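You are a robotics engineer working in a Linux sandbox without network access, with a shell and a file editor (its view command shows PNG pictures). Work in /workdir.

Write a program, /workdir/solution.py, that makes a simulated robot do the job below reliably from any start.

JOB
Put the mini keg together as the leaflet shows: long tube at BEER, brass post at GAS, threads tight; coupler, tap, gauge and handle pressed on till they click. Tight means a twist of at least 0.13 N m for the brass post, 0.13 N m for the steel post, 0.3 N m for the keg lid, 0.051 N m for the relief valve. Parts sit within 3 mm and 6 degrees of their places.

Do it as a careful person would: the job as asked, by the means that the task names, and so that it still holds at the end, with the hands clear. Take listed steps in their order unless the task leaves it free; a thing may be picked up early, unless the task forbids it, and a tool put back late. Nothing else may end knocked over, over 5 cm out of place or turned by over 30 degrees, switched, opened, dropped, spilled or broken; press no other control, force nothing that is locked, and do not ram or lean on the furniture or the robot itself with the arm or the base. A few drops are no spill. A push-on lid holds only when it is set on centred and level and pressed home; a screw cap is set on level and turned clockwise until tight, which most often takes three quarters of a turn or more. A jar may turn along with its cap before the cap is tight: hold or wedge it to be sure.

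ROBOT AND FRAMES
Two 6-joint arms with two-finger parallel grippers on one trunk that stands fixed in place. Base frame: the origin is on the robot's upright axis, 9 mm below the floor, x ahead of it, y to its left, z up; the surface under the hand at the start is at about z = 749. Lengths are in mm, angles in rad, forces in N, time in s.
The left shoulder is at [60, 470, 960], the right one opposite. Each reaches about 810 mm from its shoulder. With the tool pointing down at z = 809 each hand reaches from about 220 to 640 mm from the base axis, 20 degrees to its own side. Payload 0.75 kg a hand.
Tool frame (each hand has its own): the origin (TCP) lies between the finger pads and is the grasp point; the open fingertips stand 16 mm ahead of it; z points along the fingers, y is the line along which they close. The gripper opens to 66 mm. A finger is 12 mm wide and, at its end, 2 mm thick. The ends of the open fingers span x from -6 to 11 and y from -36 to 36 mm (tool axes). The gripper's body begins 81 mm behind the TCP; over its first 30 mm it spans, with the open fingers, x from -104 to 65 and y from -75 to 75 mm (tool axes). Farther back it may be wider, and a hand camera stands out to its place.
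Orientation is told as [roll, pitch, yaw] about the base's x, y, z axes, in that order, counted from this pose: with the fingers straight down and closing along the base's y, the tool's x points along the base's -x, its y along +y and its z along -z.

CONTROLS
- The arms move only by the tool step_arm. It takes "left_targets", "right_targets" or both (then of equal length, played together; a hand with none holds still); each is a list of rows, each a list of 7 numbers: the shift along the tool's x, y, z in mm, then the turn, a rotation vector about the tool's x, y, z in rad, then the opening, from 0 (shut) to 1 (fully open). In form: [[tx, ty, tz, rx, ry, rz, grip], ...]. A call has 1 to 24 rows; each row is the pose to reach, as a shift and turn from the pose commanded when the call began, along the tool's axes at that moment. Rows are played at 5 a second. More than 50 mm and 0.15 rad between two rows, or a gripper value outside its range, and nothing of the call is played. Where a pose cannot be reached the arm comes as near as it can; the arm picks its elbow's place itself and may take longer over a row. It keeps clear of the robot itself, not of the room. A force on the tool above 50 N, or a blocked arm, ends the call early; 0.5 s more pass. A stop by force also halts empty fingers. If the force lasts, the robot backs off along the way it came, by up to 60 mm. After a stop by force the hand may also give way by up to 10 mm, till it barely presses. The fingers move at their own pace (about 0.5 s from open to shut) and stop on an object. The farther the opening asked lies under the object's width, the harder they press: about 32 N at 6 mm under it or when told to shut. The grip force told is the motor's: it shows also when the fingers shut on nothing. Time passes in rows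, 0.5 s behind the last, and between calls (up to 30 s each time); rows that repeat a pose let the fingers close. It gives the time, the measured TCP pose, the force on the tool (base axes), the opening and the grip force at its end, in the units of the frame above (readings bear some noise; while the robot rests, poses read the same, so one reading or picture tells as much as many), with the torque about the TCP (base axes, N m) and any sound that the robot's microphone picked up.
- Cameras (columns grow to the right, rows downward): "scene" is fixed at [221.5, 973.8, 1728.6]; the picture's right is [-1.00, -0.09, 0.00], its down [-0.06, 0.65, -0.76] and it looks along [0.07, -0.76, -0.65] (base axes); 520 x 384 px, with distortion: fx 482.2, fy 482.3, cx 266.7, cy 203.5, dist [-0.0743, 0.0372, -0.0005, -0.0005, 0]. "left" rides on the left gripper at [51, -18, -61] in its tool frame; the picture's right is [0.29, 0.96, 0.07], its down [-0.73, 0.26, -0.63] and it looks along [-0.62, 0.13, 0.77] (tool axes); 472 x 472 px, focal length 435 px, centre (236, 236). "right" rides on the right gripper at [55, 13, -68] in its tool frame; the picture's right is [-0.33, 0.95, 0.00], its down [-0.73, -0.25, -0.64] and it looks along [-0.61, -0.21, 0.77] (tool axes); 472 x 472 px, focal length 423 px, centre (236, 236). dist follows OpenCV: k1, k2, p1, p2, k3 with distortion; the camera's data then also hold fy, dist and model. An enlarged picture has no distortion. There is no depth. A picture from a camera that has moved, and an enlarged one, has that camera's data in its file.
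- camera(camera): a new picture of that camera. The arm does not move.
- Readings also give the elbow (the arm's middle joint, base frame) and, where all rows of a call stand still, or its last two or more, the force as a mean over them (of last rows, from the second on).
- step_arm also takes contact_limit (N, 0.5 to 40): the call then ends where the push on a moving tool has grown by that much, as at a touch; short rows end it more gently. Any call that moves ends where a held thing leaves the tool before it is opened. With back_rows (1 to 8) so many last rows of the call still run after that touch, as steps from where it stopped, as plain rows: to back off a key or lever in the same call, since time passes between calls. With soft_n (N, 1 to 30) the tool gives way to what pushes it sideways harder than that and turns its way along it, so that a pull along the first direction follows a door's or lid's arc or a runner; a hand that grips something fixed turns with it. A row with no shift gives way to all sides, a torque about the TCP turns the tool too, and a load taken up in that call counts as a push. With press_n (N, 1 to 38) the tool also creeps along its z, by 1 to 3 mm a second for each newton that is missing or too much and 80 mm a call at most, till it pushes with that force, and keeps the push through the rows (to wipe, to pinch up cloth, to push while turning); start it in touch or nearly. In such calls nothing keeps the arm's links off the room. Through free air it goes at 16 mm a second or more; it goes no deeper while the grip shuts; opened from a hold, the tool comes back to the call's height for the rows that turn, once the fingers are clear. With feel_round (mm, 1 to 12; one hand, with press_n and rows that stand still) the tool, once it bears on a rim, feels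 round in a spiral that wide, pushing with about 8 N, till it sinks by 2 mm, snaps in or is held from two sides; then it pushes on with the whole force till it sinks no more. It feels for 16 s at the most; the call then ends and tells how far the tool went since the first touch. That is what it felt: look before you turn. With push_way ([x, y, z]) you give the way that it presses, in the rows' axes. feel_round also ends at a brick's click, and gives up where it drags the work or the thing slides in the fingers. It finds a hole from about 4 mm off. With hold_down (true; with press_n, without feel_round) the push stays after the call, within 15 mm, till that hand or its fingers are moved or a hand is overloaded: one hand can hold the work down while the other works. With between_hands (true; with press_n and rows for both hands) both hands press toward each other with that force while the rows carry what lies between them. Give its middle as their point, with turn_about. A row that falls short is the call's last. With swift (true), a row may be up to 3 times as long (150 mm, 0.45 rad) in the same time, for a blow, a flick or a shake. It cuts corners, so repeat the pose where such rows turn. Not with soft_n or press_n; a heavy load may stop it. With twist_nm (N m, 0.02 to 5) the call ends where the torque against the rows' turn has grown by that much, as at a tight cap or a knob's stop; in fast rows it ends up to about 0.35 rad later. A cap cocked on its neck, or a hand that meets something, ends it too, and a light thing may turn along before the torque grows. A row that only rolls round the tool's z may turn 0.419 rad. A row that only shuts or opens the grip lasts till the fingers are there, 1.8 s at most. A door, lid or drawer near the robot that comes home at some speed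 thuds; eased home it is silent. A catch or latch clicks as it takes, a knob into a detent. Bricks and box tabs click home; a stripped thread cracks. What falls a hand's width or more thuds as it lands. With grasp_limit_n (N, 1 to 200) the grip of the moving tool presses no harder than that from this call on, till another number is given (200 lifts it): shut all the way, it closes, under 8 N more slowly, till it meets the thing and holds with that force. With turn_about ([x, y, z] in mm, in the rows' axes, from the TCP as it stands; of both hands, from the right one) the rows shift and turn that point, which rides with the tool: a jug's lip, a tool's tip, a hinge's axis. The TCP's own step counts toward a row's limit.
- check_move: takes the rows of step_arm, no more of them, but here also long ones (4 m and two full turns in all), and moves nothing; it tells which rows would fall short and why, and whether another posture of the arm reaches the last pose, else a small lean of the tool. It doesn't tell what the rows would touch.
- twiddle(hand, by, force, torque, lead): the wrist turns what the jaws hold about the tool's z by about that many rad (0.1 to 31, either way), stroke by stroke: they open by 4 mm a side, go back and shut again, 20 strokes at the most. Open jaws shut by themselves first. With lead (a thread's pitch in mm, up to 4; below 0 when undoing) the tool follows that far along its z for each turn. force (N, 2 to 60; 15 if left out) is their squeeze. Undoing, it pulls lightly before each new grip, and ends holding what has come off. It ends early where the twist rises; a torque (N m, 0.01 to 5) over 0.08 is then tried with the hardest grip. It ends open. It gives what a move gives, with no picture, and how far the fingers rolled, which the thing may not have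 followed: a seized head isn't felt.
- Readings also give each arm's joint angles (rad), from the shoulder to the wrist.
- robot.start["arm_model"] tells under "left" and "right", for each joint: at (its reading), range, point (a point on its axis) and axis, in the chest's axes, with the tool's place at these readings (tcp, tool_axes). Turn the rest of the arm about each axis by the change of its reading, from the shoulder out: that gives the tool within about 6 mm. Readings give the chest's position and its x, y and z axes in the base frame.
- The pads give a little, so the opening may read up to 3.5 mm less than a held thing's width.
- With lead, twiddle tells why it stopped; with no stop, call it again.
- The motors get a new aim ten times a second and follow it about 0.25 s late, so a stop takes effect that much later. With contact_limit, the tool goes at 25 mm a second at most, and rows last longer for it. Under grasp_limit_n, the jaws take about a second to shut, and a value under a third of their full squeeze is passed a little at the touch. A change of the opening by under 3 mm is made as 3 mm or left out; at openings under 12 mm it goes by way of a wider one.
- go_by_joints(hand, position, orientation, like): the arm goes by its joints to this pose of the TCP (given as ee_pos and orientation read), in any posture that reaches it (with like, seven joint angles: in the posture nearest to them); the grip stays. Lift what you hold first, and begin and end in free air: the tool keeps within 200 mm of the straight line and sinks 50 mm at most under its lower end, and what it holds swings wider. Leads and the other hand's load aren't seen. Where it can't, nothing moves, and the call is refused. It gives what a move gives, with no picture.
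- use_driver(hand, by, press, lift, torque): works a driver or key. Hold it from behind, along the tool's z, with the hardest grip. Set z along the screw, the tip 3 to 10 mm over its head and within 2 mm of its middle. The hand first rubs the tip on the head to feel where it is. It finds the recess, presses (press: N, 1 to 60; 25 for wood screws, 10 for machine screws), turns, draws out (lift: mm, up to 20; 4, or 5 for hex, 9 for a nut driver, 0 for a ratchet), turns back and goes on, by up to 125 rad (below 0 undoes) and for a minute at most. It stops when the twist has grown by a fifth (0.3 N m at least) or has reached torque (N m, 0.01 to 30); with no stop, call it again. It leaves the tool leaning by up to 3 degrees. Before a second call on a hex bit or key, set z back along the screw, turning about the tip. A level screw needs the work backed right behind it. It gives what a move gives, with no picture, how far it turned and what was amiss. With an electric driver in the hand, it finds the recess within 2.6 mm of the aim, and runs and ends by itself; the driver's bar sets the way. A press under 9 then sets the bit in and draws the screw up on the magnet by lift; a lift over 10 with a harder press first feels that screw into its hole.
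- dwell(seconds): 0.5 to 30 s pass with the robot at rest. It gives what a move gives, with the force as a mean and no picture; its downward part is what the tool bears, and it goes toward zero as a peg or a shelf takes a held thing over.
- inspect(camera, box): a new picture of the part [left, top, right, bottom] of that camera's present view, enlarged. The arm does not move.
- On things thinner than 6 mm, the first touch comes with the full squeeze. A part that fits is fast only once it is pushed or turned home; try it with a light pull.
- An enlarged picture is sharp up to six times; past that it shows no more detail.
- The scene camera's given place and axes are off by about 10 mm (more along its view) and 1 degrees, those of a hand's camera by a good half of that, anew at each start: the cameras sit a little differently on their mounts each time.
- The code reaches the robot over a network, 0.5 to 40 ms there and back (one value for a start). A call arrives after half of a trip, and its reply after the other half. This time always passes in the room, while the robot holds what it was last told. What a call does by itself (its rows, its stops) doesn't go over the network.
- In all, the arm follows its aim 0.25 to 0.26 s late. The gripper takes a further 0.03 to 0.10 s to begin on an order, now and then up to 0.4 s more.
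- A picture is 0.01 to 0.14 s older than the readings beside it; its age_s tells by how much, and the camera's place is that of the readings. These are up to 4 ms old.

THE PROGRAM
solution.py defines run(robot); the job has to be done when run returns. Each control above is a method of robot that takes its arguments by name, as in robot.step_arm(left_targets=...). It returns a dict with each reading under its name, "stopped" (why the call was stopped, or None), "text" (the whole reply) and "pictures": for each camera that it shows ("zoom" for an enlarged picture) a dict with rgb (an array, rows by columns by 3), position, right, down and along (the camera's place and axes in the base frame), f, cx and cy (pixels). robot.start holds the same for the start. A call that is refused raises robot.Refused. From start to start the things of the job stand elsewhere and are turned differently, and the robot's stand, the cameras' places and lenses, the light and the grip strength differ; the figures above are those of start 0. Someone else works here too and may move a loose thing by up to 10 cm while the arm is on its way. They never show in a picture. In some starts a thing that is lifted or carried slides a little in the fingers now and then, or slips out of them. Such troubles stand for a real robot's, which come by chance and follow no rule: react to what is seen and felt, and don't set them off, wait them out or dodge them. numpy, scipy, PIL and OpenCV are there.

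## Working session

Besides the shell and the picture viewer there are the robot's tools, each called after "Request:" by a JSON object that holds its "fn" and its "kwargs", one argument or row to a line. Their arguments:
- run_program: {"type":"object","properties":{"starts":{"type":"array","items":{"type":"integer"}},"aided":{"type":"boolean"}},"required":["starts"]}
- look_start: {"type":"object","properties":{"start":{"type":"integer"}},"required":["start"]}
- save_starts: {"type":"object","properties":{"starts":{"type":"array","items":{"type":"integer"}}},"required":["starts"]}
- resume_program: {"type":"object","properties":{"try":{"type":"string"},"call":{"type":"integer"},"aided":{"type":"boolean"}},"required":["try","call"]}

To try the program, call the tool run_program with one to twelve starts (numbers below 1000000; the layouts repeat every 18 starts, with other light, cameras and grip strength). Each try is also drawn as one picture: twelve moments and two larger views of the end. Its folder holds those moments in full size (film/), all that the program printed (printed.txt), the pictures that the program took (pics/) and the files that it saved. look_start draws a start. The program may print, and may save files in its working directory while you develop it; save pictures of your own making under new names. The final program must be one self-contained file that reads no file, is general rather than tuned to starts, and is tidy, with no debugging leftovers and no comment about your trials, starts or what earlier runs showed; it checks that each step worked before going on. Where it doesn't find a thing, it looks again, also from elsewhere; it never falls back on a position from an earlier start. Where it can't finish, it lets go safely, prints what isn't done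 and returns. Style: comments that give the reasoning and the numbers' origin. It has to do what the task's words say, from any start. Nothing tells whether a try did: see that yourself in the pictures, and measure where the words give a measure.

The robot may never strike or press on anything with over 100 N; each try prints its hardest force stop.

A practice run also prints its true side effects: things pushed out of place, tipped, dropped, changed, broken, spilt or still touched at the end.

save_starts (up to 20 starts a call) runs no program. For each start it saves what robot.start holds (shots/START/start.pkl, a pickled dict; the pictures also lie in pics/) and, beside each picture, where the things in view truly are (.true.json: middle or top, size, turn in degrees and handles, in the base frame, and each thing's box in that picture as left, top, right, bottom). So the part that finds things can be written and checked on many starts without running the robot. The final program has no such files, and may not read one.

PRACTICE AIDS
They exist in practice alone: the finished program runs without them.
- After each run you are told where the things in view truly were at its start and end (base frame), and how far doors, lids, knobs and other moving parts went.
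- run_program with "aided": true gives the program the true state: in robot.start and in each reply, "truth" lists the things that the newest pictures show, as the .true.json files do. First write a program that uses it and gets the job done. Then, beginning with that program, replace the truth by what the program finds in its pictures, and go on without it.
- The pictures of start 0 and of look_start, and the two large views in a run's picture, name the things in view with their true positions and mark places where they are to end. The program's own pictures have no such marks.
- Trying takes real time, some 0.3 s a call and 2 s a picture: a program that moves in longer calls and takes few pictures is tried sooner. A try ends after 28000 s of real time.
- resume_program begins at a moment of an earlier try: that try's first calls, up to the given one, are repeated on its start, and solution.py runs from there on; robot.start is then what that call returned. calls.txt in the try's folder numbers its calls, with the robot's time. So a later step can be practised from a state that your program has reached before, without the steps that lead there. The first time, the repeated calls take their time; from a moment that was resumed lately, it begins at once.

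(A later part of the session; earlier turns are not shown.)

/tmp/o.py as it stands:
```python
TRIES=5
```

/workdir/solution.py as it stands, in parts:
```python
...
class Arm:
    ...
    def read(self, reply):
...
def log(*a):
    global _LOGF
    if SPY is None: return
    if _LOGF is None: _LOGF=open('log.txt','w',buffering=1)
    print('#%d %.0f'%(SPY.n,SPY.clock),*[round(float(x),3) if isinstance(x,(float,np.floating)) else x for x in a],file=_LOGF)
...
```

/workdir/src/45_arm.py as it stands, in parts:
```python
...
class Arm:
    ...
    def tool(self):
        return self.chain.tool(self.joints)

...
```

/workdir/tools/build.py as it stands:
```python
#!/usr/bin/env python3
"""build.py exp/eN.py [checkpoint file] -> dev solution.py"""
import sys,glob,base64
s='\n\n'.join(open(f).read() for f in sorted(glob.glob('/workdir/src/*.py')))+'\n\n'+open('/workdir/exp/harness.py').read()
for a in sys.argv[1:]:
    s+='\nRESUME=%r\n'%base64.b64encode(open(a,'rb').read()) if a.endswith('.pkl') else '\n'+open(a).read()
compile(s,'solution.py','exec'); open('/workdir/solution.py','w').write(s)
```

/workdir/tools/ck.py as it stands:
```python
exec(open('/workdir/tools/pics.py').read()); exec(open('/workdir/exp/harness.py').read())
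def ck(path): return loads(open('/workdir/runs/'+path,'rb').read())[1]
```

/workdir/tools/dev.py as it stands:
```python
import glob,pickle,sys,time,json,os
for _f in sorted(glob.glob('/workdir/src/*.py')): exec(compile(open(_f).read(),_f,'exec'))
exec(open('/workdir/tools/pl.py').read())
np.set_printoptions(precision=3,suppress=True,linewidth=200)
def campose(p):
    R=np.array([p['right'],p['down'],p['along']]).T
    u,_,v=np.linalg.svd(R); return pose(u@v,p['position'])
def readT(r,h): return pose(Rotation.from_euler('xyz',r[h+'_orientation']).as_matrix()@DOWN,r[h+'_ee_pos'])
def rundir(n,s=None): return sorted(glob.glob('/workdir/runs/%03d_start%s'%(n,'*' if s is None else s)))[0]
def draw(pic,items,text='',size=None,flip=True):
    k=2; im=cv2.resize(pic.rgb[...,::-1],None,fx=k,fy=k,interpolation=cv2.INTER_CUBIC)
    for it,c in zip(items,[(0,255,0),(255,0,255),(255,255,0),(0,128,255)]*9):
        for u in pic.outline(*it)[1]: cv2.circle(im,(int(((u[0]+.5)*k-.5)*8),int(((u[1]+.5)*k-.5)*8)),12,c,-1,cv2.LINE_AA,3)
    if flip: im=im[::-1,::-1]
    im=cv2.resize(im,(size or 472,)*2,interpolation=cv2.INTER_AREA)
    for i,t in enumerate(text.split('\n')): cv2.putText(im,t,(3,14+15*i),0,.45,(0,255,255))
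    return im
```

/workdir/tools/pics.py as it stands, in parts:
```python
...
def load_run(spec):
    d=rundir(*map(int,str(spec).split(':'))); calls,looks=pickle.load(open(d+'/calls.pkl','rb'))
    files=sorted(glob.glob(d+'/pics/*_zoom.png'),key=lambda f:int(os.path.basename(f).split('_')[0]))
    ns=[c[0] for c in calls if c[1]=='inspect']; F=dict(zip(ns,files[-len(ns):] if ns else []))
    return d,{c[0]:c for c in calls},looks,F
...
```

```bash
cd /workdir && cat > tools/final.py <<'E'
#!/usr/bin/env python3
"""src/*.py without the dev lines -> solution.py (or the file given)"""
import glob,re,sys
s='\n\n'.join(open(f).read() for f in sorted(glob.glob('/workdir/src/*.py')))
s=re.sub(r' *if fit\.score > 0\.15:\n +log\(.*\n','',s)
s=re.sub(r'(?m)^ +(log\(.*|fit\.parts = .*|before = arm\.tool|.*# dev)\n','',s)
assert not re.search(r'\blog\(',s.replace('np.log(',''))
compile(s,'solution.py','exec'); open(sys.argv[1] if sys.argv[1:] else '/workdir/solution.py','w').write(s)
E
python3 tools/final.py /tmp/final.py && wc /tmp/final.py; python3 -m pyflakes /tmp/final.py 2>&1 | head; echo "TRIES=6" > /tmp/o.py; python3 tools/build.py exp/job.py /tmp/o.py; df -h /workdir | tail -1; du -sh runs
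```

```text
  2626  17569 136570 /tmp/final.py
python3.13: No module named pyflakes
/dev/vda        252G  9.1G   73G  12% /
7.5G	runs
```

Request:
{"fn": "run_program", "kwargs": {
  "starts": [49,50,51,52,53,54,55,56,57,58,59,60],
  "aided": true
}}

```text
start 49: the program ran to its end; ended at 2004 s after 1579 calls; force stops 0; side effects: none; picture: runs/047_start49/film.png
truly, at the start (base frame, mm): mini keg middle [500.0, -13.0, 820.0], turned -86.0 degrees; short gas tube middle [559.0, 367.0, 761.0], turned -42.0 degrees; poppet middle [546.0, 193.0, 775.0], turned -139.0 degrees; long dip tube middle [537.0, 299.0, 815.0], turned 98.0 degrees; poppet middle [550.0, 141.0, 775.0], turned -53.0 degrees; lid seal middle [508.0, -264.0, 759.0], turned -86.0 degrees; brass post middle [470.0, 130.0, 749.0], turned -62.0 degrees; gas coupler middle [404.0, -179.0, 751.0], turned -76.0 degrees; steel post middle [444.0, 244.0, 749.0], turned -141.0 degrees; beer tap middle [323.0, -320.0, 749.0], turned 78.0 degrees; keg lid middle [366.0, 159.0, 751.0], turned -62.0 degrees; relief valve middle [318.0, -1.0, 748.0], turned -163.0 degrees; pressure gauge middle [566.0, -160.0, 748.0], turned -54.0 degrees; tap handle middle [604.0, -290.0, 749.0], turned 9.0 degrees; drying board middle [512.0, -331.0, 748.0], turned -86.0 degrees; tube rack middle [544.0, 217.0, 753.0], turned -85.0 degrees
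truly, at the end (base frame, mm): mini keg middle [339.0, -19.0, 820.0], turned -86.0 degrees; poppet middle [334.0, 43.0, 904.0], turned -172.0 degrees; long dip tube middle [344.0, -83.0, 824.0], turned 178.0 degrees; poppet middle [344.0, -83.0, 904.0], turned -63.0 degrees; lid seal middle [339.0, -20.0, 885.0], turned -127.0 degrees; brass post middle [335.0, 44.0, 902.0], turned 162.0 degrees; gas coupler middle [328.0, 43.0, 926.0], turned -86.0 degrees; steel post middle [344.0, -82.0, 902.0], turned -137.0 degrees; beer tap middle [328.0, -84.0, 926.0], turned -85.0 degrees; keg lid middle [339.0, -19.0, 900.0], turned 63.0 degrees; relief valve middle [339.0, -19.0, 918.0], turned -69.0 degrees; pressure gauge middle [335.0, 44.0, 970.0], turned -86.0 degrees; tap handle middle [344.0, -82.0, 975.0], turned -49.0 degrees; drying board middle [512.0, -331.0, 749.0], turned -87.0 degrees
DONE
calls 1579 clock 2003.7 cpu 191 wall 2448

start 50: the program ran to its end; ended at 2362 s after 1793 calls; force stops 0; side effects: none; picture: runs/047_start50/film.png
truly, at the start (base frame, mm): mini keg middle [474.0, -4.0, 823.0], turned 145.0 degrees; short gas tube middle [696.0, 150.0, 757.0], turned 121.0 degrees; poppet middle [529.0, 264.0, 772.0], turned -90.0 degrees; long dip tube middle [548.0, 382.0, 817.0], turned 147.0 degrees; poppet middle [519.0, 206.0, 772.0], turned -149.0 degrees; lid seal middle [607.0, -226.0, 754.0], turned -92.0 degrees; brass post middle [301.0, 129.0, 744.0], turned 137.0 degrees; gas coupler middle [475.0, -228.0, 746.0], turned 128.0 degrees; steel post middle [341.0, 239.0, 744.0], turned 140.0 degrees; beer tap middle [395.0, -278.0, 743.0], turned 172.0 degrees; keg lid middle [373.0, 435.0, 745.0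], turned 124.0 degrees; relief valve middle [415.0, 152.0, 742.0], turned 162.0 degrees; pressure gauge middle [381.0, -363.0, 742.0], turned -86.0 degrees; tap handle middle [630.0, -115.0, 743.0], turned 113.0 degrees; tube rack middle [533.0, 291.0, 748.0], turned -100.0 degrees; drying board middle [605.0, -302.0, 743.0], turned -92.0 degrees
truly, at the end (base frame, mm): mini keg middle [369.0, -58.0, 823.0], turned 98.0 degrees; short gas tube middle [380.0, -129.0, 884.0], turned 157.0 degrees; poppet middle [380.0, -129.0, 917.0], turned -155.0 degrees; poppet middle [359.0, 13.0, 917.0], turned 70.0 degrees; lid seal middle [369.0, -58.0, 897.0], turned -72.0 degrees; gas coupler middle [387.0, -127.0, 943.0], turned 99.0 degrees; steel post middle [359.0, 13.0, 915.0], turned 102.0 degrees; beer tap middle [377.0, 16.0, 943.0], turned 99.0 degrees; keg lid middle [369.0, -58.0, 913.0], turned 10.0 degrees; relief valve middle [369.0, -58.0, 933.0], turned -70.0 degrees; pressure gauge middle [380.0, -128.0, 992.0], turned 98.0 degrees; tap handle middle [359.0, 13.0, 997.0], turned -176.0 degrees; tube rack middle [533.0, 291.0, 748.0], turned -100.0 degrees
DONE
calls 1793 clock 2362.1 cpu 255 wall 2775

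start 51: the program ran to its end; ended at 2350 s after 1649 calls; force stops 0; side effects: none; picture: runs/047_start51/film.png
truly, at the start (base frame, mm): mini keg middle [473.0, 62.0, 821.0], turned -8.0 degrees; short gas tube middle [631.0, 314.0, 759.0], turned -110.0 degrees; poppet middle [513.0, 311.0, 773.0], turned 12.0 degrees; long dip tube middle [513.0, 424.0, 816.0], turned -59.0 degrees; poppet middle [513.0, 254.0, 773.0], turned -123.0 degrees; lid seal middle [408.0, -233.0, 756.0], turned -71.0 degrees; brass post middle [437.0, 374.0, 746.0], turned -4.0 degrees; gas coupler middle [323.0, 54.0, 748.0], turned 179.0 degrees; steel post middle [320.0, 127.0, 746.0], turned -78.0 degrees; beer tap middle [307.0, -80.0, 745.0], turned 152.0 degrees; keg lid middle [283.0, 402.0, 747.0], turned -110.0 degrees; relief valve middle [263.0, 313.0, 744.0], turned -70.0 degrees; pressure gauge middle [449.0, -339.0, 754.0], turned 74.0 degrees; tap handle middle [535.0, -101.0, 745.0], turned -127.0 degrees; tube rack middle [513.0, 337.0, 750.0], turned -90.0 degrees; drying board middle [431.0, -302.0, 745.0], turned -71.0 degrees
truly, at the end (base frame, mm): mini keg middle [277.0, 107.0, 821.0], turned -15.0 degrees; short gas tube middle [212.0, 124.0, 879.0], turned 166.0 degrees; poppet middle [342.0, 89.0, 911.0], turned -1.0 degrees; long dip tube middle [342.0, 89.0, 826.0], turned -109.0 degrees; poppet middle [212.0, 124.0, 911.0], turned -170.0 degrees; lid seal middle [276.0, 107.0, 891.0], turned -162.0 degrees; brass post middle [211.0, 125.0, 909.0], turned 1.0 degrees; gas coupler middle [209.0, 118.0, 935.0], turned -15.0 degrees; steel post middle [342.0, 90.0, 909.0], turned -75.0 degrees; beer tap middle [338.0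, 73.0, 935.0], turned -15.0 degrees; keg lid middle [277.0, 107.0, 907.0], turned -61.0 degrees; relief valve middle [277.0, 107.0, 926.0], turned -155.0 degrees; pressure gauge middle [211.0, 125.0, 982.0], turned -15.0 degrees; tap handle middle [342.0, 90.0, 987.0], turned -32.0 degrees; drying board middle [431.0, -302.0, 745.0], turned -71.0 degrees; tube rack middle [510.0, 337.0, 750.0], turned -90.0 degrees
DONE
calls 1649 clock 2349.6 cpu 290 wall 2930

start 52: the program ran to its end; ended at 2139 s after 1509 calls; force stops 0; side effects: none; picture: runs/047_start52/film.png
truly, at the start (base frame, mm): mini keg middle [439.0, -92.0, 820.0], turned 65.0 degrees; short gas tube middle [624.0, 132.0, 762.0], turned 104.0 degrees; poppet middle [485.0, 219.0, 776.0], turned -142.0 degrees; long dip tube middle [481.0, 325.0, 816.0], turned -169.0 degrees; poppet middle [488.0, 166.0, 776.0], turned -42.0 degrees; lid seal middle [450.0, -287.0, 759.0], turned -95.0 degrees; brass post middle [347.0, 156.0, 750.0], turned 33.0 degrees; gas coupler middle [327.0, -269.0, 752.0], turned -104.0 degrees; steel post middle [453.0, 100.0, 750.0], turned -164.0 degrees; beer tap middle [556.0, -360.0, 749.0], turned -38.0 degrees; keg lid middle [258.0, 311.0, 751.0], turned -162.0 degrees; relief valve middle [297.0, 40.0, 748.0], turned -52.0 degrees; tap handle middle [408.0, -518.0, 749.0], turned -37.0 degrees; drying board middle [443.0, -354.0, 749.0], turned -95.0 degrees; tube rack middle [484.0, 243.0, 754.0], turned -87.0 degrees; mini keg leaflet middle [732.0, -406.0, 871.0], turned -94.0 degrees
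truly, at the end (base frame, mm): mini keg middle [286.0, -26.0, 820.0], turned 61.0 degrees; short gas tube middle [256.0, -81.0, 875.0], turned 167.0 degrees; poppet middle [256.0, -81.0, 905.0], turned 176.0 degrees; poppet middle [317.0, 30.0, 905.0], turned -56.0 degrees; brass post middle [255.0, -81.0, 903.0], turned 26.0 degrees; gas coupler middle [261.0, -85.0, 928.0], turned 62.0 degrees; steel post middle [316.0, 30.0, 903.0], turned -63.0 degrees; beer tap middle [331.0, 23.0, 928.0], turned 62.0 degrees; keg lid middle [286.0, -26.0, 901.0], turned -155.0 degrees; relief valve middle [286.0, -26.0, 919.0], turned 37.0 degrees; pressure gauge middle [255.0, -81.0, 972.0], turned 61.0 degrees; tap handle middle [316.0, 30.0, 976.0], turned -144.0 degrees; drying board middle [443.0, -354.0, 749.0], turned -95.0 degrees; tube rack middle [483.0, 245.0, 754.0], turned -88.0 degrees
DONE
calls 1509 clock 2139.4 cpu 216 wall 2424

start 53: the program ran to its end; ended at 3845 s after 2380 calls; force stops 0; side effects: keg beer coupler on the floor; picture: runs/047_start53/film.png
truly, at the start (base frame, mm): mini keg middle [486.0, -59.0, 816.0], turned -70.0 degrees; short gas tube middle [453.0, 254.0, 757.0], turned 21.0 degrees; poppet middle [378.0, 196.0, 770.0], turned 7.0 degrees; long dip tube middle [336.0, 295.0, 811.0], turned 179.0 degrees; poppet middle [399.0, 146.0, 770.0], turned 92.0 degrees; lid seal middle [587.0, -281.0, 754.0], turned -37.0 degrees; brass post middle [409.0, 42.0, 745.0], turned -149.0 degrees; gas coupler middle [605.0, -159.0, 746.0], turned -20.0 degrees; steel post middle [358.0, 88.0, 745.0], turned -123.0 degrees; beer tap middle [392.0, -204.0, 744.0], turned 132.0 degrees; keg lid middle [204.0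, 123.0, 746.0], turned 102.0 degrees; relief valve middle [602.0, 85.0, 743.0], turned -101.0 degrees; pressure gauge middle [475.0, -360.0, 743.0], turned -161.0 degrees; tap handle middle [495.0, -317.0, 744.0], turned -135.0 degrees; tube rack middle [369.0, 218.0, 748.0], turned -67.0 degrees
truly, at the end (base frame, mm): mini keg middle [299.0, -29.0, 816.0], turned -71.0 degrees; short gas tube middle [278.0, 32.0, 871.0], turned -3.0 degrees; poppet middle [321.0, -89.0, 901.0], turned 21.0 degrees; poppet middle [279.0, 31.0, 901.0], turned 95.0 degrees; lid seal middle [300.0, -29.0, 883.0], turned 10.0 degrees; brass post middle [278.0, 32.0, 900.0], turned 178.0 degrees; gas coupler middle [272.0, 30.0, 925.0], turned -71.0 degrees; steel post middle [321.0, -89.0, 900.0], turned -76.0 degrees; keg lid middle [299.0, -29.0, 898.0], turned 120.0 degrees; relief valve middle [299.0, -29.0, 916.0], turned 139.0 degrees; pressure gauge middle [475.0, -360.0, 743.0], turned -161.0 degrees; tap handle middle [495.0, -317.0, 744.0], turned -135.0 degrees; tube rack middle [368.0, 219.0, 748.0], turned -67.0 degrees
GAVE UP the tap is not found tap
calls 2380 clock 3845.2 cpu 437 wall 3575

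start 54: the program ran to its end; ended at 2267 s after 1600 calls; force stops 0; side effects: none; picture: runs/047_start54/film.png
truly, at the start (base frame, mm): mini keg middle [440.0, -117.0, 830.0], turned -115.0 degrees; short gas tube middle [617.0, 46.0, 772.0], turned -85.0 degrees; poppet middle [507.0, 101.0, 785.0], turned 74.0 degrees; long dip tube middle [471.0, 200.0, 825.0], turned -150.0 degrees; poppet middle [525.0, 52.0, 785.0], turned 25.0 degrees; lid seal middle [447.0, -370.0, 769.0], turned -98.0 degrees; brass post middle [279.0, 132.0, 760.0], turned -163.0 degrees; gas coupler middle [519.0, -445.0, 761.0], turned 104.0 degrees; steel post middle [264.0, 30.0, 760.0], turned 171.0 degrees; beer tap middle [269.0, -130.0, 759.0], turned 132.0 degrees; keg lid middle [285.0, 212.0, 761.0], turned 82.0 degrees; relief valve middle [449.0, 285.0, 758.0], turned -124.0 degrees; pressure gauge middle [558.0, -329.0, 758.0], turned 26.0 degrees; tap handle middle [384.0, -333.0, 759.0], turned 155.0 degrees; tube rack middle [499.0, 123.0, 764.0], turned -70.0 degrees; drying board middle [438.0, -436.0, 759.0], turned -98.0 degrees
truly, at the end (base frame, mm): mini keg middle [291.0, -136.0, 830.0], turned -160.0 degrees; short gas tube middle [350.0, -114.0, 884.0], turned -41.0 degrees; poppet middle [232.0, -157.0, 913.0], turned 16.0 degrees; long dip tube middle [232.0, -157.0, 834.0], turned -85.0 degrees; poppet middle [350.0, -115.0, 913.0], turned 0.0 degrees; lid seal middle [290.0, -135.0, 895.0], turned 56.0 degrees; brass post middle [350.0, -114.0, 911.0], turned 98.0 degrees; gas coupler middle [348.0, -108.0, 936.0], turned -161.0 degrees; steel post middle [231.0, -157.0, 911.0], turned -113.0 degrees; beer tap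 middle [226.0, -142.0, 936.0], turned -160.0 degrees; keg lid middle [291.0, -136.0, 910.0], turned -150.0 degrees; relief valve middle [291.0, -136.0, 927.0], turned 117.0 degrees; pressure gauge middle [350.0, -114.0, 979.0], turned -161.0 degrees; tap handle middle [231.0, -157.0, 984.0], turned -47.0 degrees; drying board middle [438.0, -436.0, 759.0], turned -98.0 degrees
DONE
calls 1600 clock 2267.2 cpu 207 wall 2514

start 55: the program ran to its end; ended at 2192 s after 1482 calls; force stops 0; side effects: none; picture: runs/047_start55/film.png
truly, at the start (base frame, mm): mini keg middle [402.0, -98.0, 826.0], turned -84.0 degrees; long dip tube middle [574.0, 113.0, 821.0], turned 50.0 degrees; lid seal middle [477.0, -346.0, 761.0], turned -91.0 degrees; brass post middle [378.0, 120.0, 751.0], turned 166.0 degrees; gas coupler middle [391.0, -595.0, 753.0], turned -70.0 degrees; steel post middle [285.0, 48.0, 751.0], turned -103.0 degrees; beer tap middle [265.0, -338.0, 750.0], turned 39.0 degrees; keg lid middle [420.0, 279.0, 753.0], turned 59.0 degrees; relief valve middle [406.0, 55.0, 750.0], turned 114.0 degrees; pressure gauge middle [549.0, -478.0, 749.0], turned -138.0 degrees; tap handle middle [263.0, -437.0, 750.0], turned 125.0 degrees; drying board middle [476.0, -418.0, 750.0], turned -91.0 degrees
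truly, at the end (base frame, mm): mini keg middle [317.0, -123.0, 826.0], turned -159.0 degrees; gas coupler middle [378.0, -91.0, 941.0], turned -160.0 degrees; steel post middle [254.0, -148.0, 914.0], turned -106.0 degrees; beer tap middle [248.0, -131.0, 941.0], turned -159.0 degrees; keg lid middle [317.0, -123.0, 912.0], turned -161.0 degrees; relief valve middle [317.0, -123.0, 931.0], turned 175.0 degrees; pressure gauge middle [380.0, -98.0, 987.0], turned -160.0 degrees; tap handle middle [254.0, -148.0, 992.0], turned -76.0 degrees; drying board middle [476.0, -418.0, 750.0], turned -91.0 degrees
DONE
calls 1482 clock 2192.4 cpu 274 wall 2490

start 56: the program ran to its end; ended at 3699 s after 2161 calls; force stops 0; side effects: keg gas coupler on the floor; picture: runs/047_start56/film.png
truly, at the start (base frame, mm): mini keg middle [411.0, -19.0, 812.0], turned -140.0 degrees; short gas tube middle [456.0, 328.0, 758.0], turned -140.0 degrees; poppet middle [445.0, 277.0, 768.0], turned 98.0 degrees; long dip tube middle [467.0, 380.0, 807.0], turned 155.0 degrees; poppet middle [434.0, 225.0, 768.0], turned 94.0 degrees; lid seal middle [506.0, -168.0, 751.0], turned -94.0 degrees; brass post middle [352.0, 130.0, 742.0], turned -147.0 degrees; gas coupler middle [253.0, -196.0, 744.0], turned 154.0 degrees; steel post middle [297.0, 156.0, 742.0], turned -178.0 degrees; beer tap middle [297.0, -329.0, 742.0], turned -24.0 degrees; keg lid middle [208.0, 207.0, 744.0], turned 167.0 degrees; relief valve middle [521.0, -306.0, 750.0], turned -67.0 degrees; pressure gauge middle [270.0, 281.0, 740.0], turned -55.0 degrees; tap handle middle [490.0, -415.0, 741.0], turned -20.0 degrees; drying board middle [501.0, -235.0, 741.0], turned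 -94.0 degrees; tube rack middle [450.0, 300.0, 746.0], turned -102.0 degrees
truly, at the end (base frame, mm): mini keg middle [285.0, -38.0, 812.0], turned -111.0 degrees; short gas tube middle [307.0, 21.0, 866.0], turned 111.0 degrees; poppet middle [307.0, 21.0, 896.0], turned -18.0 degrees; poppet middle [263.0, -97.0, 896.0], turned -158.0 degrees; lid seal middle [286.0, -38.0, 878.0], turned -89.0 degrees; brass post middle [308.0, 21.0, 894.0], turned 168.0 degrees; steel post middle [262.0, -97.0, 894.0], turned -100.0 degrees; beer tap middle [297.0, -329.0, 742.0], turned -24.0 degrees; keg lid middle [285.0, -38.0, 892.0], turned -103.0 degrees; relief valve middle [285.0, -38.0, 910.0], turned 122.0 degrees; pressure gauge middle [270.0, 281.0, 740.0], turned -55.0 degrees; tap handle middle [490.0, -415.0, 741.0], turned -20.0 degrees; tube rack middle [449.0, 300.0, 746.0], turned -102.0 degrees
GAVE UP the coupler is not found coupler
calls 2161 clock 3698.6 cpu 463 wall 3565

start 57: the program ran to its end; ended at 2098 s after 1530 calls; force stops 0; side effects: none; picture: runs/047_start57/film.png
truly, at the start (base frame, mm): mini keg middle [530.0, 7.0, 839.0], turned 52.0 degrees; short gas tube middle [607.0, 233.0, 774.0], turned -171.0 degrees; poppet middle [523.0, 223.0, 789.0], turned -32.0 degrees; long dip tube middle [530.0, 340.0, 833.0], turned 154.0 degrees; poppet middle [520.0, 164.0, 789.0], turned -31.0 degrees; lid seal middle [497.0, -219.0, 771.0], turned -77.0 degrees; brass post middle [322.0, 40.0, 760.0], turned -82.0 degrees; gas coupler middle [645.0, -375.0, 762.0], turned -92.0 degrees; steel post middle [344.0, 253.0, 760.0], turned -81.0 degrees; beer tap middle [319.0, -139.0, 760.0], turned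 -30.0 degrees; keg lid middle [539.0, 455.0, 762.0], turned 109.0 degrees; relief valve middle [394.0, 242.0, 759.0], turned -60.0 degrees; pressure gauge middle [384.0, -234.0, 758.0], turned -19.0 degrees; tap handle middle [459.0, -363.0, 760.0], turned -116.0 degrees; tube rack middle [525.0, 250.0, 765.0], turned -93.0 degrees; drying board middle [514.0, -292.0, 759.0], turned -77.0 degrees
truly, at the end (base frame, mm): mini keg middle [334.0, 57.0, 839.0], turned 21.0 degrees; short gas tube middle [268.0, 32.0, 899.0], turned -75.0 degrees; poppet middle [401.0, 81.0, 932.0], turned -25.0 degrees; long dip tube middle [400.0, 82.0, 844.0], turned 131.0 degrees; poppet middle [268.0, 31.0, 932.0], turned -85.0 degrees; lid seal middle [333.0, 56.0, 912.0], turned -87.0 degrees; brass post middle [268.0, 32.0, 930.0], turned 21.0 degrees; gas coupler middle [271.0, 25.0, 958.0], turned 20.0 degrees; steel post middle [400.0, 82.0, 930.0], turned 95.0 degrees; beer tap middle [407.0, 65.0, 958.0], turned 22.0 degrees; keg lid middle [334.0, 57.0, 928.0], turned -56.0 degrees; relief valve middle [334.0, 57.0, 948.0], turned 118.0 degrees; pressure gauge middle [268.0, 32.0, 1006.0], turned 21.0 degrees; tap handle middle [400.0, 82.0, 1011.0], turned -107.0 degrees; drying board middle [514.0, -292.0, 759.0], turned -77.0 degrees; tube rack middle [521.0, 250.0, 765.0], turned -95.0 degrees
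DONE
calls 1530 clock 2097.5 cpu 209 wall 2471

start 58: the program ran to its end; ended at 1865 s after 1370 calls; force stops 0; side effects: none; picture: runs/047_start58/film.png
truly, at the start (base frame, mm): mini keg middle [507.0, 42.0, 814.0], turned -4.0 degrees; short gas tube middle [546.0, 306.0, 754.0], turned -67.0 degrees; poppet middle [493.0, 278.0, 768.0], turned -135.0 degrees; poppet middle [508.0, 226.0, 768.0], turned 69.0 degrees; lid seal middle [487.0, -159.0, 751.0], turned -88.0 degrees; brass post middle [400.0, 331.0, 742.0], turned 146.0 degrees; gas coupler middle [459.0, -402.0, 744.0], turned -2.0 degrees; steel post middle [326.0, 141.0, 742.0], turned -68.0 degrees; beer tap middle [581.0, -227.0, 741.0], turned 81.0 degrees; keg lid middle [289.0, 404.0, 744.0], turned 165.0 degrees; pressure gauge middle [565.0, -409.0, 740.0], turned -141.0 degrees; tap handle middle [411.0, -267.0, 741.0], turned -58.0 degrees; drying board middle [489.0, -228.0, 741.0], turned -88.0 degrees; tube rack middle [486.0, 302.0, 746.0], turned -74.0 degrees
truly, at the end (base frame, mm): mini keg middle [297.0, -55.0, 814.0], turned -4.0 degrees; short gas tube middle [232.0, -50.0, 869.0], turned -3.0 degrees; poppet middle [361.0, -61.0, 900.0], turned -140.0 degrees; poppet middle [232.0, -51.0, 900.0], turned 59.0 degrees; lid seal middle [297.0, -56.0, 881.0], turned -65.0 degrees; brass post middle [232.0, -50.0, 898.0], turned -141.0 degrees; gas coupler middle [232.0, -57.0, 923.0], turned -5.0 degrees; steel post middle [362.0, -61.0, 898.0], turned -157.0 degrees; beer tap middle [360.0, -77.0, 923.0], turned -5.0 degrees; keg lid middle [297.0, -55.0, 896.0], turned 129.0 degrees; relief valve middle [297.0, -55.0, 914.0], turned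 91.0 degrees; pressure gauge middle [232.0, -50.0, 968.0], turned -5.0 degrees; tap handle middle [362.0, -61.0, 972.0], turned -87.0 degrees; tube rack middle [485.0, 303.0, 746.0], turned -75.0 degrees; drying board middle [489.0, -228.0, 741.0], turned -88.0 degrees
DONE
calls 1370 clock 1865.2 cpu 192 wall 2234

start 59: the program ran to its end; ended at 2111 s after 1494 calls; force stops 0; side effects: none; picture: runs/047_start59/film.png
truly, at the start (base frame, mm): mini keg middle [319.0, 143.0, 825.0], turned -105.0 degrees; short gas tube middle [305.0, 414.0, 761.0], turned 95.0 degrees; poppet middle [590.0, 301.0, 776.0], turned -106.0 degrees; long dip tube middle [630.0, 409.0, 819.0], turned 53.0 degrees; poppet middle [570.0, 248.0, 776.0], turned -50.0 degrees; lid seal middle [413.0, -66.0, 758.0], turned -99.0 degrees; brass post middle [459.0, 320.0, 748.0], turned -123.0 degrees; gas coupler middle [258.0, -29.0, 750.0], turned -165.0 degrees; steel post middle [457.0, 424.0, 748.0], turned 66.0 degrees; beer tap middle [338.0, -323.0, 748.0], turned -23.0 degrees; keg lid middle [283.0, 521.0, 750.0], turned 162.0 degrees; relief valve middle [256.0, 336.0, 747.0], turned -4.0 degrees; pressure gauge middle [338.0, -110.0, 746.0], turned 74.0 degrees; tap handle middle [485.0, -156.0, 748.0], turned -169.0 degrees; drying board middle [401.0, -139.0, 747.0], turned -99.0 degrees; mini keg leaflet middle [647.0, -214.0, 867.0], turned -93.0 degrees
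truly, at the end (base frame, mm): mini keg middle [282.0, 98.0, 825.0], turned -52.0 degrees; short gas tube middle [240.0, 153.0, 884.0], turned 160.0 degrees; poppet middle [325.0, 43.0, 916.0], turned -151.0 degrees; long dip tube middle [324.0, 43.0, 830.0], turned -119.0 degrees; poppet middle [240.0, 152.0, 916.0], turned -146.0 degrees; lid seal middle [283.0, 97.0, 896.0], turned -61.0 degrees; brass post middle [240.0, 153.0, 914.0], turned 33.0 degrees; gas coupler middle [235.0, 148.0, 941.0], turned -53.0 degrees; steel post middle [325.0, 43.0, 914.0], turned 48.0 degrees; beer tap middle [310.0, 33.0, 941.0], turned -53.0 degrees; keg lid middle [282.0, 98.0, 912.0], turned 16.0 degrees; relief valve middle [282.0, 98.0, 932.0], turned 120.0 degrees; pressure gauge middle [240.0, 153.0, 988.0], turned -54.0 degrees; tap handle middle [325.0, 43.0, 993.0], turned -45.0 degrees
DONE
calls 1494 clock 2111.4 cpu 298 wall 2463

start 60: the program ran to its end; ended at 2135 s after 1562 calls; force stops 0; side effects: none; picture: runs/047_start60/film.png
truly, at the start (base frame, mm): mini keg middle [397.0, -79.0, 828.0], turned -3.0 degrees; short gas tube middle [527.0, 195.0, 766.0], turned 8.0 degrees; poppet middle [565.0, 129.0, 781.0], turned 128.0 degrees; long dip tube middle [571.0, 241.0, 823.0], turned -124.0 degrees; poppet middle [562.0, 73.0, 781.0], turned -177.0 degrees; lid seal middle [537.0, -373.0, 763.0], turned -93.0 degrees; brass post middle [310.0, 89.0, 753.0], turned 19.0 degrees; gas coupler middle [416.0, -289.0, 755.0], turned -106.0 degrees; steel post middle [635.0, -108.0, 753.0], turned 69.0 degrees; beer tap middle [315.0, -261.0, 753.0], turned 151.0 degrees; keg lid middle [345.0, 282.0, 755.0], turned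 112.0 degrees; relief valve middle [354.0, 178.0, 752.0], turned 122.0 degrees; pressure gauge middle [526.0, -263.0, 751.0], turned -111.0 degrees; tap handle middle [399.0, -420.0, 753.0], turned 176.0 degrees; drying board middle [533.0, -444.0, 752.0], turned -93.0 degrees; mini keg leaflet middle [705.0, -434.0, 882.0], turned -91.0 degrees
truly, at the end (base frame, mm): mini keg middle [285.0, -95.0, 828.0], turned 0.0 degrees; short gas tube middle [217.0, -95.0, 886.0], turned 20.0 degrees; poppet middle [216.0, -94.0, 918.0], turned 26.0 degrees; long dip tube middle [352.0, -96.0, 833.0], turned -153.0 degrees; poppet middle [353.0, -95.0, 918.0], turned 168.0 degrees; lid seal middle [285.0, -95.0, 898.0], turned -50.0 degrees; brass post middle [217.0, -94.0, 916.0], turned -90.0 degrees; gas coupler middle [217.0, -101.0, 942.0], turned 0.0 degrees; steel post middle [352.0, -95.0, 916.0], turned 150.0 degrees; beer tap middle [352.0, -112.0, 942.0], turned -1.0 degrees; keg lid middle [285.0, -95.0, 914.0], turned 47.0 degrees; relief valve middle [285.0, -95.0, 933.0], turned -156.0 degrees; pressure gauge middle [217.0, -94.0, 988.0], turned 0.0 degrees; tap handle middle [352.0, -95.0, 993.0], turned -33.0 degrees; drying board middle [533.0, -444.0, 752.0], turned -93.0 degrees
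DONE
calls 1562 clock 2134.8 cpu 226 wall 2645
```

```bash
cd /workdir; cat > tools/TT <<'E'
#!/bin/bash
# TT RUN: only troubles with the step they occurred in
for d in /workdir/runs/$1_start*; do echo -n "== ${d##*start}: "; grep -h "TROUBLE\|=====\|>> \|second view" $d/log.txt | grep -v "torque grew\|snap\|was stopped" | sed -E 's/^(#[0-9]+) [0-9]+/\1/; s/TROUBLE the /!/; s/  */ /g; s/arm was refused a move: it found no way there; nothing moved/REFUSED/; s/step_arm stopped in //; s/the held thing left the tool.*/SLIP/; s/; the commanded.*//' | awk '/=====/{s=$3" "$4; next} {printf "[%s] %s|", s, substr($0,1,70)}' | cut -c1-700; echo; done
E
chmod +x tools/TT; tools/TT 047; cat tools/slips.py; python3 tools/slips.py 047
```

```text
== 49: [handle ] #1511 !handle does not go on |

== 50: [] #432 !keg does not come within reach |[tap ] #1538 !right arm has no free way |

== 51: [] #233 !left arm has no free way |[] #239 !left arm has no free way |[brass post] #539 second view|[lid ] #949 >> row 10 (left hand): SLIP|

== 52: [brass post] #534 !keg is no longer where it was |[handle ] #1481 !right arm has no free way |

== 53: [lid ] #885 !lid is no longer where it was |[lid ] #974 >> row 10 (left hand): SLIP|[lid ] #1075 >> row 4 (left hand): SLIP|[lid ] #1176 >> row 1 (left hand): SLIP|[tap ] #1641 >> row 5 (right hand): SLIP|[tap ] #1642 >> step_arm None {'heard': 'thud'}|[tap ] #1801 !tap is not found |[tap ] #1946 !tap is not found |[tap ] #2083 !tap is not found |[tap ] #2233 !tap is not found |[tap ] #2378 !tap is not found |

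== 54: [brass post] #488 >> row 5 (left hand): SLIP|

== 55: 
== 56: [lid ] #966 >> row 5 (left hand): SLIP|[coupler ] #1411 !coupler does not sit on its seat |[coupler ] #1514 >> step_arm None {'heard': 'thud, thud, thud'}|[coupler ] #1603 !coupler is not found |[coupler ] #1735 !coupler is not found |[coupler ] #1874 !coupler is not found |[coupler ] #2026 !coupler is not found |[coupler ] #2160 !coupler is not found |

== 57: [] #231 >> row 4 (right hand): SLIP|

== 58: 
== 59: [] #153 >> step_arm None {'left hand out of reach, approached as far as t|

== 60: 
exec(open('/workdir/tools/ck2.py').read())
import sys,glob
for run in sys.argv[1:]:
  for d in sorted(glob.glob('runs/%s_start*'%run)):
    if not os.path.exists(d+'/log.txt'): continue
    L=open(d+'/log.txt').read().split('\n'); s=d.split('start')[1]; C=None
    for l in L:
        w=l.split()
        if ' plan ' in l: plan=' '.join(w[3:11])
        if ' squeeze ' in l: sq=int(w[0][1:]),float(w[1])
        if '>>' in l and 'left the tool' in l:
            if C is None: _,C,looks,F=load_run('%s:%s'%(run,s))
            n=int(w[0][1:]); side='left' if 'left hand' in l else 'right'; r=C[n][3]; r0=C[sq[0]][3]
            print(run,s,n,plan,'| calls after squeeze',n-sq[0],'t %.0f'%(float(w[1])-sq[1]),'from',np.round(r0[side+'_ee_pos']),'at',np.round(r[side+'_ee_pos']),'w',r[side+'_grip_width'],r.get('heard'))
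047 51 949 lid left 2.201 True tilt 0.175 59.984 [282.722 | calls after squeeze 2 t 5 from [288. 403. 754.] at [357. 191. 962.] w 0.0 thud
047 53 974 lid left 2.352 True tilt 0.175 57.044 [301.529 | calls after squeeze 2 t 5 from [268. 147. 754.] at [ 296.  147. 1067.] w 0.0 thud
047 53 1075 lid left 2.875 True tilt 0.349 57.044 [301.569 | calls after squeeze 2 t 4 from [430.  53. 754.] at [446.  54. 907.] w 0.0 None
047 53 1176 lid left 2.646 True tilt 0.175 57.044 [301.341 | calls after squeeze 2 t 3 from [443.  51. 754.] at [445.  49. 810.] w 0.0 None
047 53 1641 tap right 1.728 True tilt 1.396 30.984 [323.514 | calls after squeeze 2 t 3 from [ 399. -232.  761.] at [ 415. -234.  903.] w 0.0 thud, thud
047 54 488 brass post left 2.048 True tilt 1.571 18.373 | calls after squeeze 1 t 2 from [271. 121. 769.] at [272. 122. 805.] w 0.0 None
047 56 966 lid left 3.158 True tilt 0.524 55.875 [290.297 | calls after squeeze 2 t 4 from [216. 211. 748.] at [247. 176. 880.] w 0.0 thud
047 57 231 tap right 2.671 True tilt 1.92 34.006 [ | calls after squeeze 2 t 4 from [ 313. -112.  776.] at [ 353. -137.  893.] w 0.0 None
```

```bash
cd /workdir && python3 tools/slips.py 038 041 044 | cut -c1-170; cat runs/04[147]_start*/log.txt runs/038_start*/log.txt | grep " relook " | wc -l; cat runs/04[147]_start*/log.txt runs/038_start*/log.txt | grep " plan " | awk '{print $4}' | sort | uniq -c
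```

```text
038 20 1250 gauge left 3.507 True tilt 1.92 38.379 [316.881 | calls after squeeze 1 t 1 from [317.  35. 978.] at [317.  34. 976.] w 21.4 None
038 20 1435 gauge left 1.466 True tilt 0.349 17.221 [316.47 | calls after squeeze 186 t 339 from [317.  35. 978.] at [319.  35. 980.] w 17.6 None
038 23 839 seal left 1.219 True tilt 0.259 4.2 [314.282 | calls after squeeze 133 t 185 from [413. -44. 774.] at [312. 134. 944.] w 50.6 None
038 29 643 brass post left 1.756 True tilt 1.571 18.778 | calls after squeeze 2 t 4 from [435. 188. 751.] at [476. 169. 841.] w 0.0 None
041 33 761 steel post left 2.812 True tilt 1.571 19.746 | calls after squeeze 24 t 21 from [355. -81. 927.] at [350. -80. 918.] w 0.0 None
044 38 1099 coupler right 5.458 False tilt 1.571 30.386 [ | calls after squeeze 1 t 2 from [ 257. -227.  754.] at [ 258. -227.  798.] w 0.0 None
044 38 1475 handle right 1.634 True tilt 1.222 20.425 [282.052 | calls after squeeze 1 t 2 from [ 493. -414.  755.] at [ 494. -414.  800.] w 0.0 None
044 41 1299 coupler left 3.877 True tilt 1.571 33.13 [257.571 | calls after squeeze 2 t 3 from [275. -53. 767.] at [288. -67. 944.] w 0.0 None
044 43 579 steel post left 1.665 True tilt 1.222 20.52 | calls after squeeze 1 t 2 from [434. 247. 757.] at [434. 247. 802.] w 0.0 None
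044 43 882 seal right 3.743 True tilt 0.175 5.046 [316.11 | calls after squeeze 9 t 20 from [ 457. -178.  769.] at [289.  35. 958.] w 0.8 None
044 47 447 brass post left 1.762 True tilt 1.571 18.755 | calls after squeeze 2 t 5 from [436. 188. 752.] at [526. 164. 856.] w 0.0 None
044 47 793 seal right 2.895 True tilt 0.0 4.612 [381.312 | calls after squeeze 2 t 6 from [ 542. -204.  766.] at [382. -62. 999.] w 0.7 None
501
     51 brass
     43 coupler
     30 gauge
     29 handle
     30 lid
     64 long
     85 poppet
     32 seal
     44 short
     55 steel
     30 tap
     37 valve
```

```bash
cd /workdir && tools/L 047 56 1300 1520 | grep -v " aim \| keg 0\| lower " | cut -c1-170 | head -70; tools/L 047 53 1600 1660 | grep -v " aim \| keg 0\| lower " | cut -c1-170 | head -30
```

```text
#1307 on seat valve 0.74 141.17 0.87 [0.02 22.09 0.00 -2.09]
#1308 TRUTH valve [([289.0, -29.0, 910.0], 122.0, 0, [898.0, 922.0])]
#1308 TRUTH keg [([289.0, -29.0, 812.0], -111.0, 0, [732.0, 892.0])]
#1309 CHECKPOINT p8 1309
#1309 ===== coupler
#1309 stand [290. -20. 876.53] 0.0 0.22 0.30 []
#1314 examine coupler 0.56 [0.62 0.60 0.91] [-0.20 0.41 -0.38] [0.95 0.30 -0.06]
#1314 plan coupler right 5.41 False tilt 1.57 30.34 [351.69 -211.54 748.01] -0.05
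#1318 relook 0.74 186.95 [-0.42 -0.38 -0.46 -0.00 0.00 0.00]
#1321 in [-0.08 -0.38 0.01]
#1323 squeeze coupler 29.4 30.34 [0.00 -0.1 -0.00]
#1327 in hand 0.67 144.8 0.77 [0.89 0. -0.84 0.13 0.22 0.02] [150.06 122.16 -100.62]
#1341 examine coupler 0.60 [0.62 0.63 0.93] [1.43 -0.04 0.26] [0.93 0.35 -0.07]
#1341 plan coupler right 1.93 True tilt 0.87 26.58 [313.87 30.76 893.72] 1.0
#1345 relook 0.68 182.76 [-0.97 0.84 -0.44 -0.00 0.00 -0.00]
#1348 in [0.18 -0.51 -0.49]
#1350 squeeze coupler 25.4 26.58 [0. 0. 0.]
#1359 in hand 0.58 327.18 0.91 [-0.18 -3.41 0.00 -0.08 0.02 0.05] [-59.20 1.82 51.13]
#1359 sits [5.47 51.13 0.08 0.06]
#1365 in hand 0.56 337.59 0.91 [-0.00 -0.04 0.16 0. 0. -0.00] [-62.63 0.06 36.87]
#1365 sits [0.17 36.87 0.00 -0.00]
#1374 in hand 0.61 301.27 0.91 [0.12 -0.05 0.33 -0.00 -0.00 0.00] [-63.56 0.27 19.60]
#1374 sits [0.85 19.60 0.01 -0.00]
#1379 in hand 0.54 333.64 0.91 [0.25 0.05 -0.15 0.00 0.00 -0.00] [-63.69 0.31 47.62]
#1379 sits [1.00 47.62 0.01 -0.02]
#1385 in hand 0.58 335.74 0.91 [-0.43 -0. -0.38 -0.00 0. 0.00] [-62.43 -0.58 36.26]
#1385 sits [0.69 36.26 0.00 0.01]
#1394 in hand 0.58 302.95 0.93 [0.47 -0.34 0.29 -0.03 -0.01 0.00] [-63.44 0.11 19.58]
#1394 sits [0.95 19.58 0.02 0.00]
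#1405 on seat coupler 0.09 348.01 0.58 [1.57 20.62 0.02 0.03]
#1411 on seat coupler 0.1 342.46 0.45 [1.90 21.04 0.08 -0.04]
#1411 TROUBLE the coupler does not sit on its seat 
#1420 on seat coupler 0.09 341.98 0.55 [2.12 19.78 0.03 0.18]
#1427 on seat coupler 0.13 363.48 0.49 [1.77 20.82 0.02 0.06]
#1427 stand [290. -20. 876.53] 0.0 0.28 0.49 []
#1457 holder rack [0. 0.77 0.77 0.30 0.30 0.14 0.14 0.07 0.07] [452.16 300.26 732.36] -1.79
#1457 holder board [0. 0.28 0.29 0.37 0.47] [503.42 -234.22 731.87] -1.63
#1461 SPOT [469.2, 376.8, 732.4] 7
#1465 SPOT [457.8, 325.8, 732.4] 7
#1469 SPOT [446.5, 274.8, 732.4] 7
#1473 SPOT [435.1, 223.8, 732.3] 7
#1479 SPOT [507.8, -168.2, 732.9] 36
#1483 SPOT [503.3, -234.4, 732.9] 36
#1487 SPOT [498.9, -300.5, 732.9] 36
#1492 SPOT [326.0, -168.0, 732.2] 30
#1497 SPOT [502.0, 356.0, 732.2] 30
#1503 SPOT [318.0, -596.0, 732.2] 30
#1507 SPOT [546.0, -208.0, 732.2] 30
#1512 SPOT [490.0, 292.0, 732.2] 30
#1514 >> step_arm None {'heard': 'thud, thud, thud'}
#1518 SPOT [470.0, -144.0, 732.2] 30
#1605 on seat coupler 0.54 353.61 0.93 [0.34 17.38 0.00 0.00]
#1605 push coupler left 0.73 0.0 [-1.10 0.48 1.21 -0.01 1.43 0.07]
#1612 bear 0 [-0.69 -0.25 -0.83] [1.3 -1.2 7.2] False
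#1613 >> go_by_joints None {'heard': 'snap'}
#1613 bear 4 [-0.18 -0.18 -1.84] [3. -3.1 14.7] True
#1623 on seat coupler 0.57 365.64 0.83 [0.02 16.37 0.00 -0.00]
#1624 TRUTH coupler [([272.0, 30.0, 925.0], -71.0, 0, [897.0, 952.0])]
#1624 TRUTH keg [([299.0, -29.0, 816.0], -71.0, 0, [734.0, 898.0])]
#1625 CHECKPOINT p9 1625
#1625 ===== tap
#1625 stand [300. -20. 880.82] 0.0 0.18 0.20 []
#1632 examine tap 0.48 [0.62 0.48 0.98] [1.14 0.71 -0.22] [0.96 0.24 -0.06]
#1632 plan tap right 1.72 True tilt 1.39 30.98 [323.51 -85.58 898.36] 1.0
#1634 relook 0.58 202.69 [-0.37 -0.75 -0.54 -0.01 0.01 0.00]
#1637 in [0.20 0.39 0.57]
#1639 squeeze tap 29.4 30.98 [-0.31 -0.19 0.08]
#1641 >> step_arm stopped in row 5 (right hand): the held thing left the tool; the commanded pose is now the measured one {'heard': 'thud, thud', 'sto
#1641 TROUBLE the right arm was stopped: stopped in row 5 (right hand): the held thing left the tool; the commanded pose is now the measured one 
#1642 >> step_arm None {'heard': 'thud'}
#1650 on seat tap 0.10 428.76 0.31 [1.60 29.98 0.06 0.04]
#1656 on seat tap 0.10 421.33 0.36 [1.25 34.02 0.04 0.12]
#1656 stand [300. -20. 880.82] 0.0 0.18 0.20 []
```

```bash
cd /workdir && tools/L 047 56 1365 1405 | grep -v " keg 0" | cut -c1-170; sed -n '1393,1402p' runs/047_start56/calls.txt | cut -c1-200; python3 tools/pics.py 047:56 4 380 1392 1394 1403 1405 1409 1411 1413 1418
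```

```text
#1365 in hand 0.56 337.59 0.91 [-0.00 -0.04 0.16 0. 0. -0.00] [-62.63 0.06 36.87]
#1365 sits [0.17 36.87 0.00 -0.00]
#1366 lower [0.11 -0.31 13.99] 14.86 [0.4 -0.1 1.8]
#1367 lower [0.12 -0.83 8.10] 8.99 [0.2 1.3 2.1]
#1368 lower [0.53 0.05 2.62] 3.10 [-2.5 -3.8 1.1]
#1369 lower [0.79 0.84 1.99] 0.0 [-3.1 -6.2 4.1]
#1370 lower [1.03 1.09 2.18] -2.0 [3.1 -3.2 13.2]
#1374 in hand 0.61 301.27 0.91 [0.12 -0.05 0.33 -0.00 -0.00 0.00] [-63.56 0.27 19.60]
#1374 sits [0.85 19.60 0.01 -0.00]
#1379 in hand 0.54 333.64 0.91 [0.25 0.05 -0.15 0.00 0.00 -0.00] [-63.69 0.31 47.62]
#1379 sits [1.00 47.62 0.01 -0.02]
#1381 aim [-0.14 -0.11 -0.34]
#1385 in hand 0.58 335.74 0.91 [-0.43 -0. -0.38 -0.00 0. 0.00] [-62.43 -0.58 36.26]
#1385 sits [0.69 36.26 0.00 0.01]
#1386 lower [0.06 -0.28 13.12] 14.25 [0.6 -0.2 1.7]
#1387 lower [-0.28 -0.33 7.61] 8.12 [1.4 0.8 2.2]
#1388 lower [-0.30 -0.56 2.24] 2.61 [-0.1 0. 1.9]
#1389 lower [-0.11 0.64 2.15] 0.0 [-3.9 -6.4 3.2]
#1390 lower [0.03 0.96 2.19] -2.0 [-4.8 -7.1 6.4]
#1394 in hand 0.58 302.95 0.93 [0.47 -0.34 0.29 -0.03 -0.01 0.00] [-63.44 0.11 19.58]
#1394 sits [0.95 19.58 0.02 0.00]
#1405 on seat coupler 0.09 348.01 0.58 [1.57 20.62 0.02 0.03]
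1393 2208.7 s inspect
1394 2208.7 s inspect
1395 2210.0 s go_by_joints
1396 2210.9 s step_arm
1397 2212.5 s step_arm
1398 2213.6 s step_arm
1399 2215.4 s step_arm
1400 2218.6 s step_arm
1401 2221.6 s step_arm
1402 2221.7 s inspect
7
```

View /tmp/m.png

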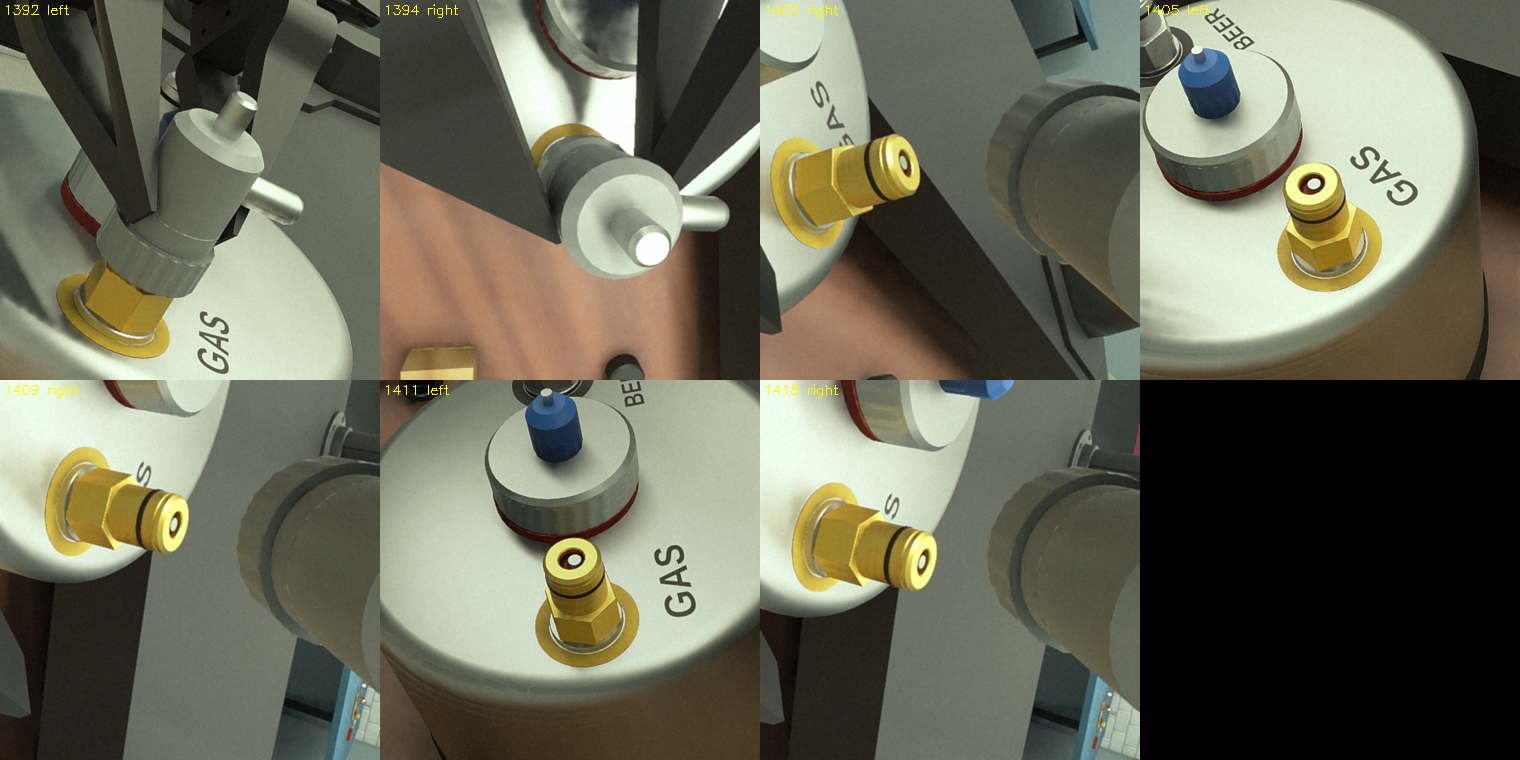

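```bash
cd /workdir && python3 tools/pics.py 047:56 3 520 1357 1359 1391 1402 1404 1431; python3 - <<'E'
exec(open('/workdir/tools/ck2.py').read())
d,C,looks,F=load_run('047:56')
for n in range(1394,1402):
    r=C[n][3]
    if 'right_grip_width' in r: print(n,C[n][1],r['right_grip_width'],r['right_grasp_force'],np.round(r['right_ee_pos']),r['right_contact_force'])
E
```

```text
5
1395 go_by_joints 25.1 33.0 [304.  24. 906.] [0.4, 0.6, -0.1]
1396 step_arm 25.4 14.7 [304.  25. 906.] [1.4, 1.3, 1.4]
1397 step_arm 27.5 0.5 [304.  25. 906.] [-0.6, -0.7, 0.5]
1398 step_arm 37.3 0.0 [305.  25. 906.] [-0.2, 1.1, -1.4]
1399 step_arm 37.5 0.1 [308.  -8. 931.] [3.6, 3.7, -1.4]
1400 step_arm 65.6 0.0 [355. -26. 946.] [-0.5, 0.0, 1.4]
1401 step_arm 65.6 0.1 [355. -26. 946.] [-1.7, -0.2, 1.9]
```

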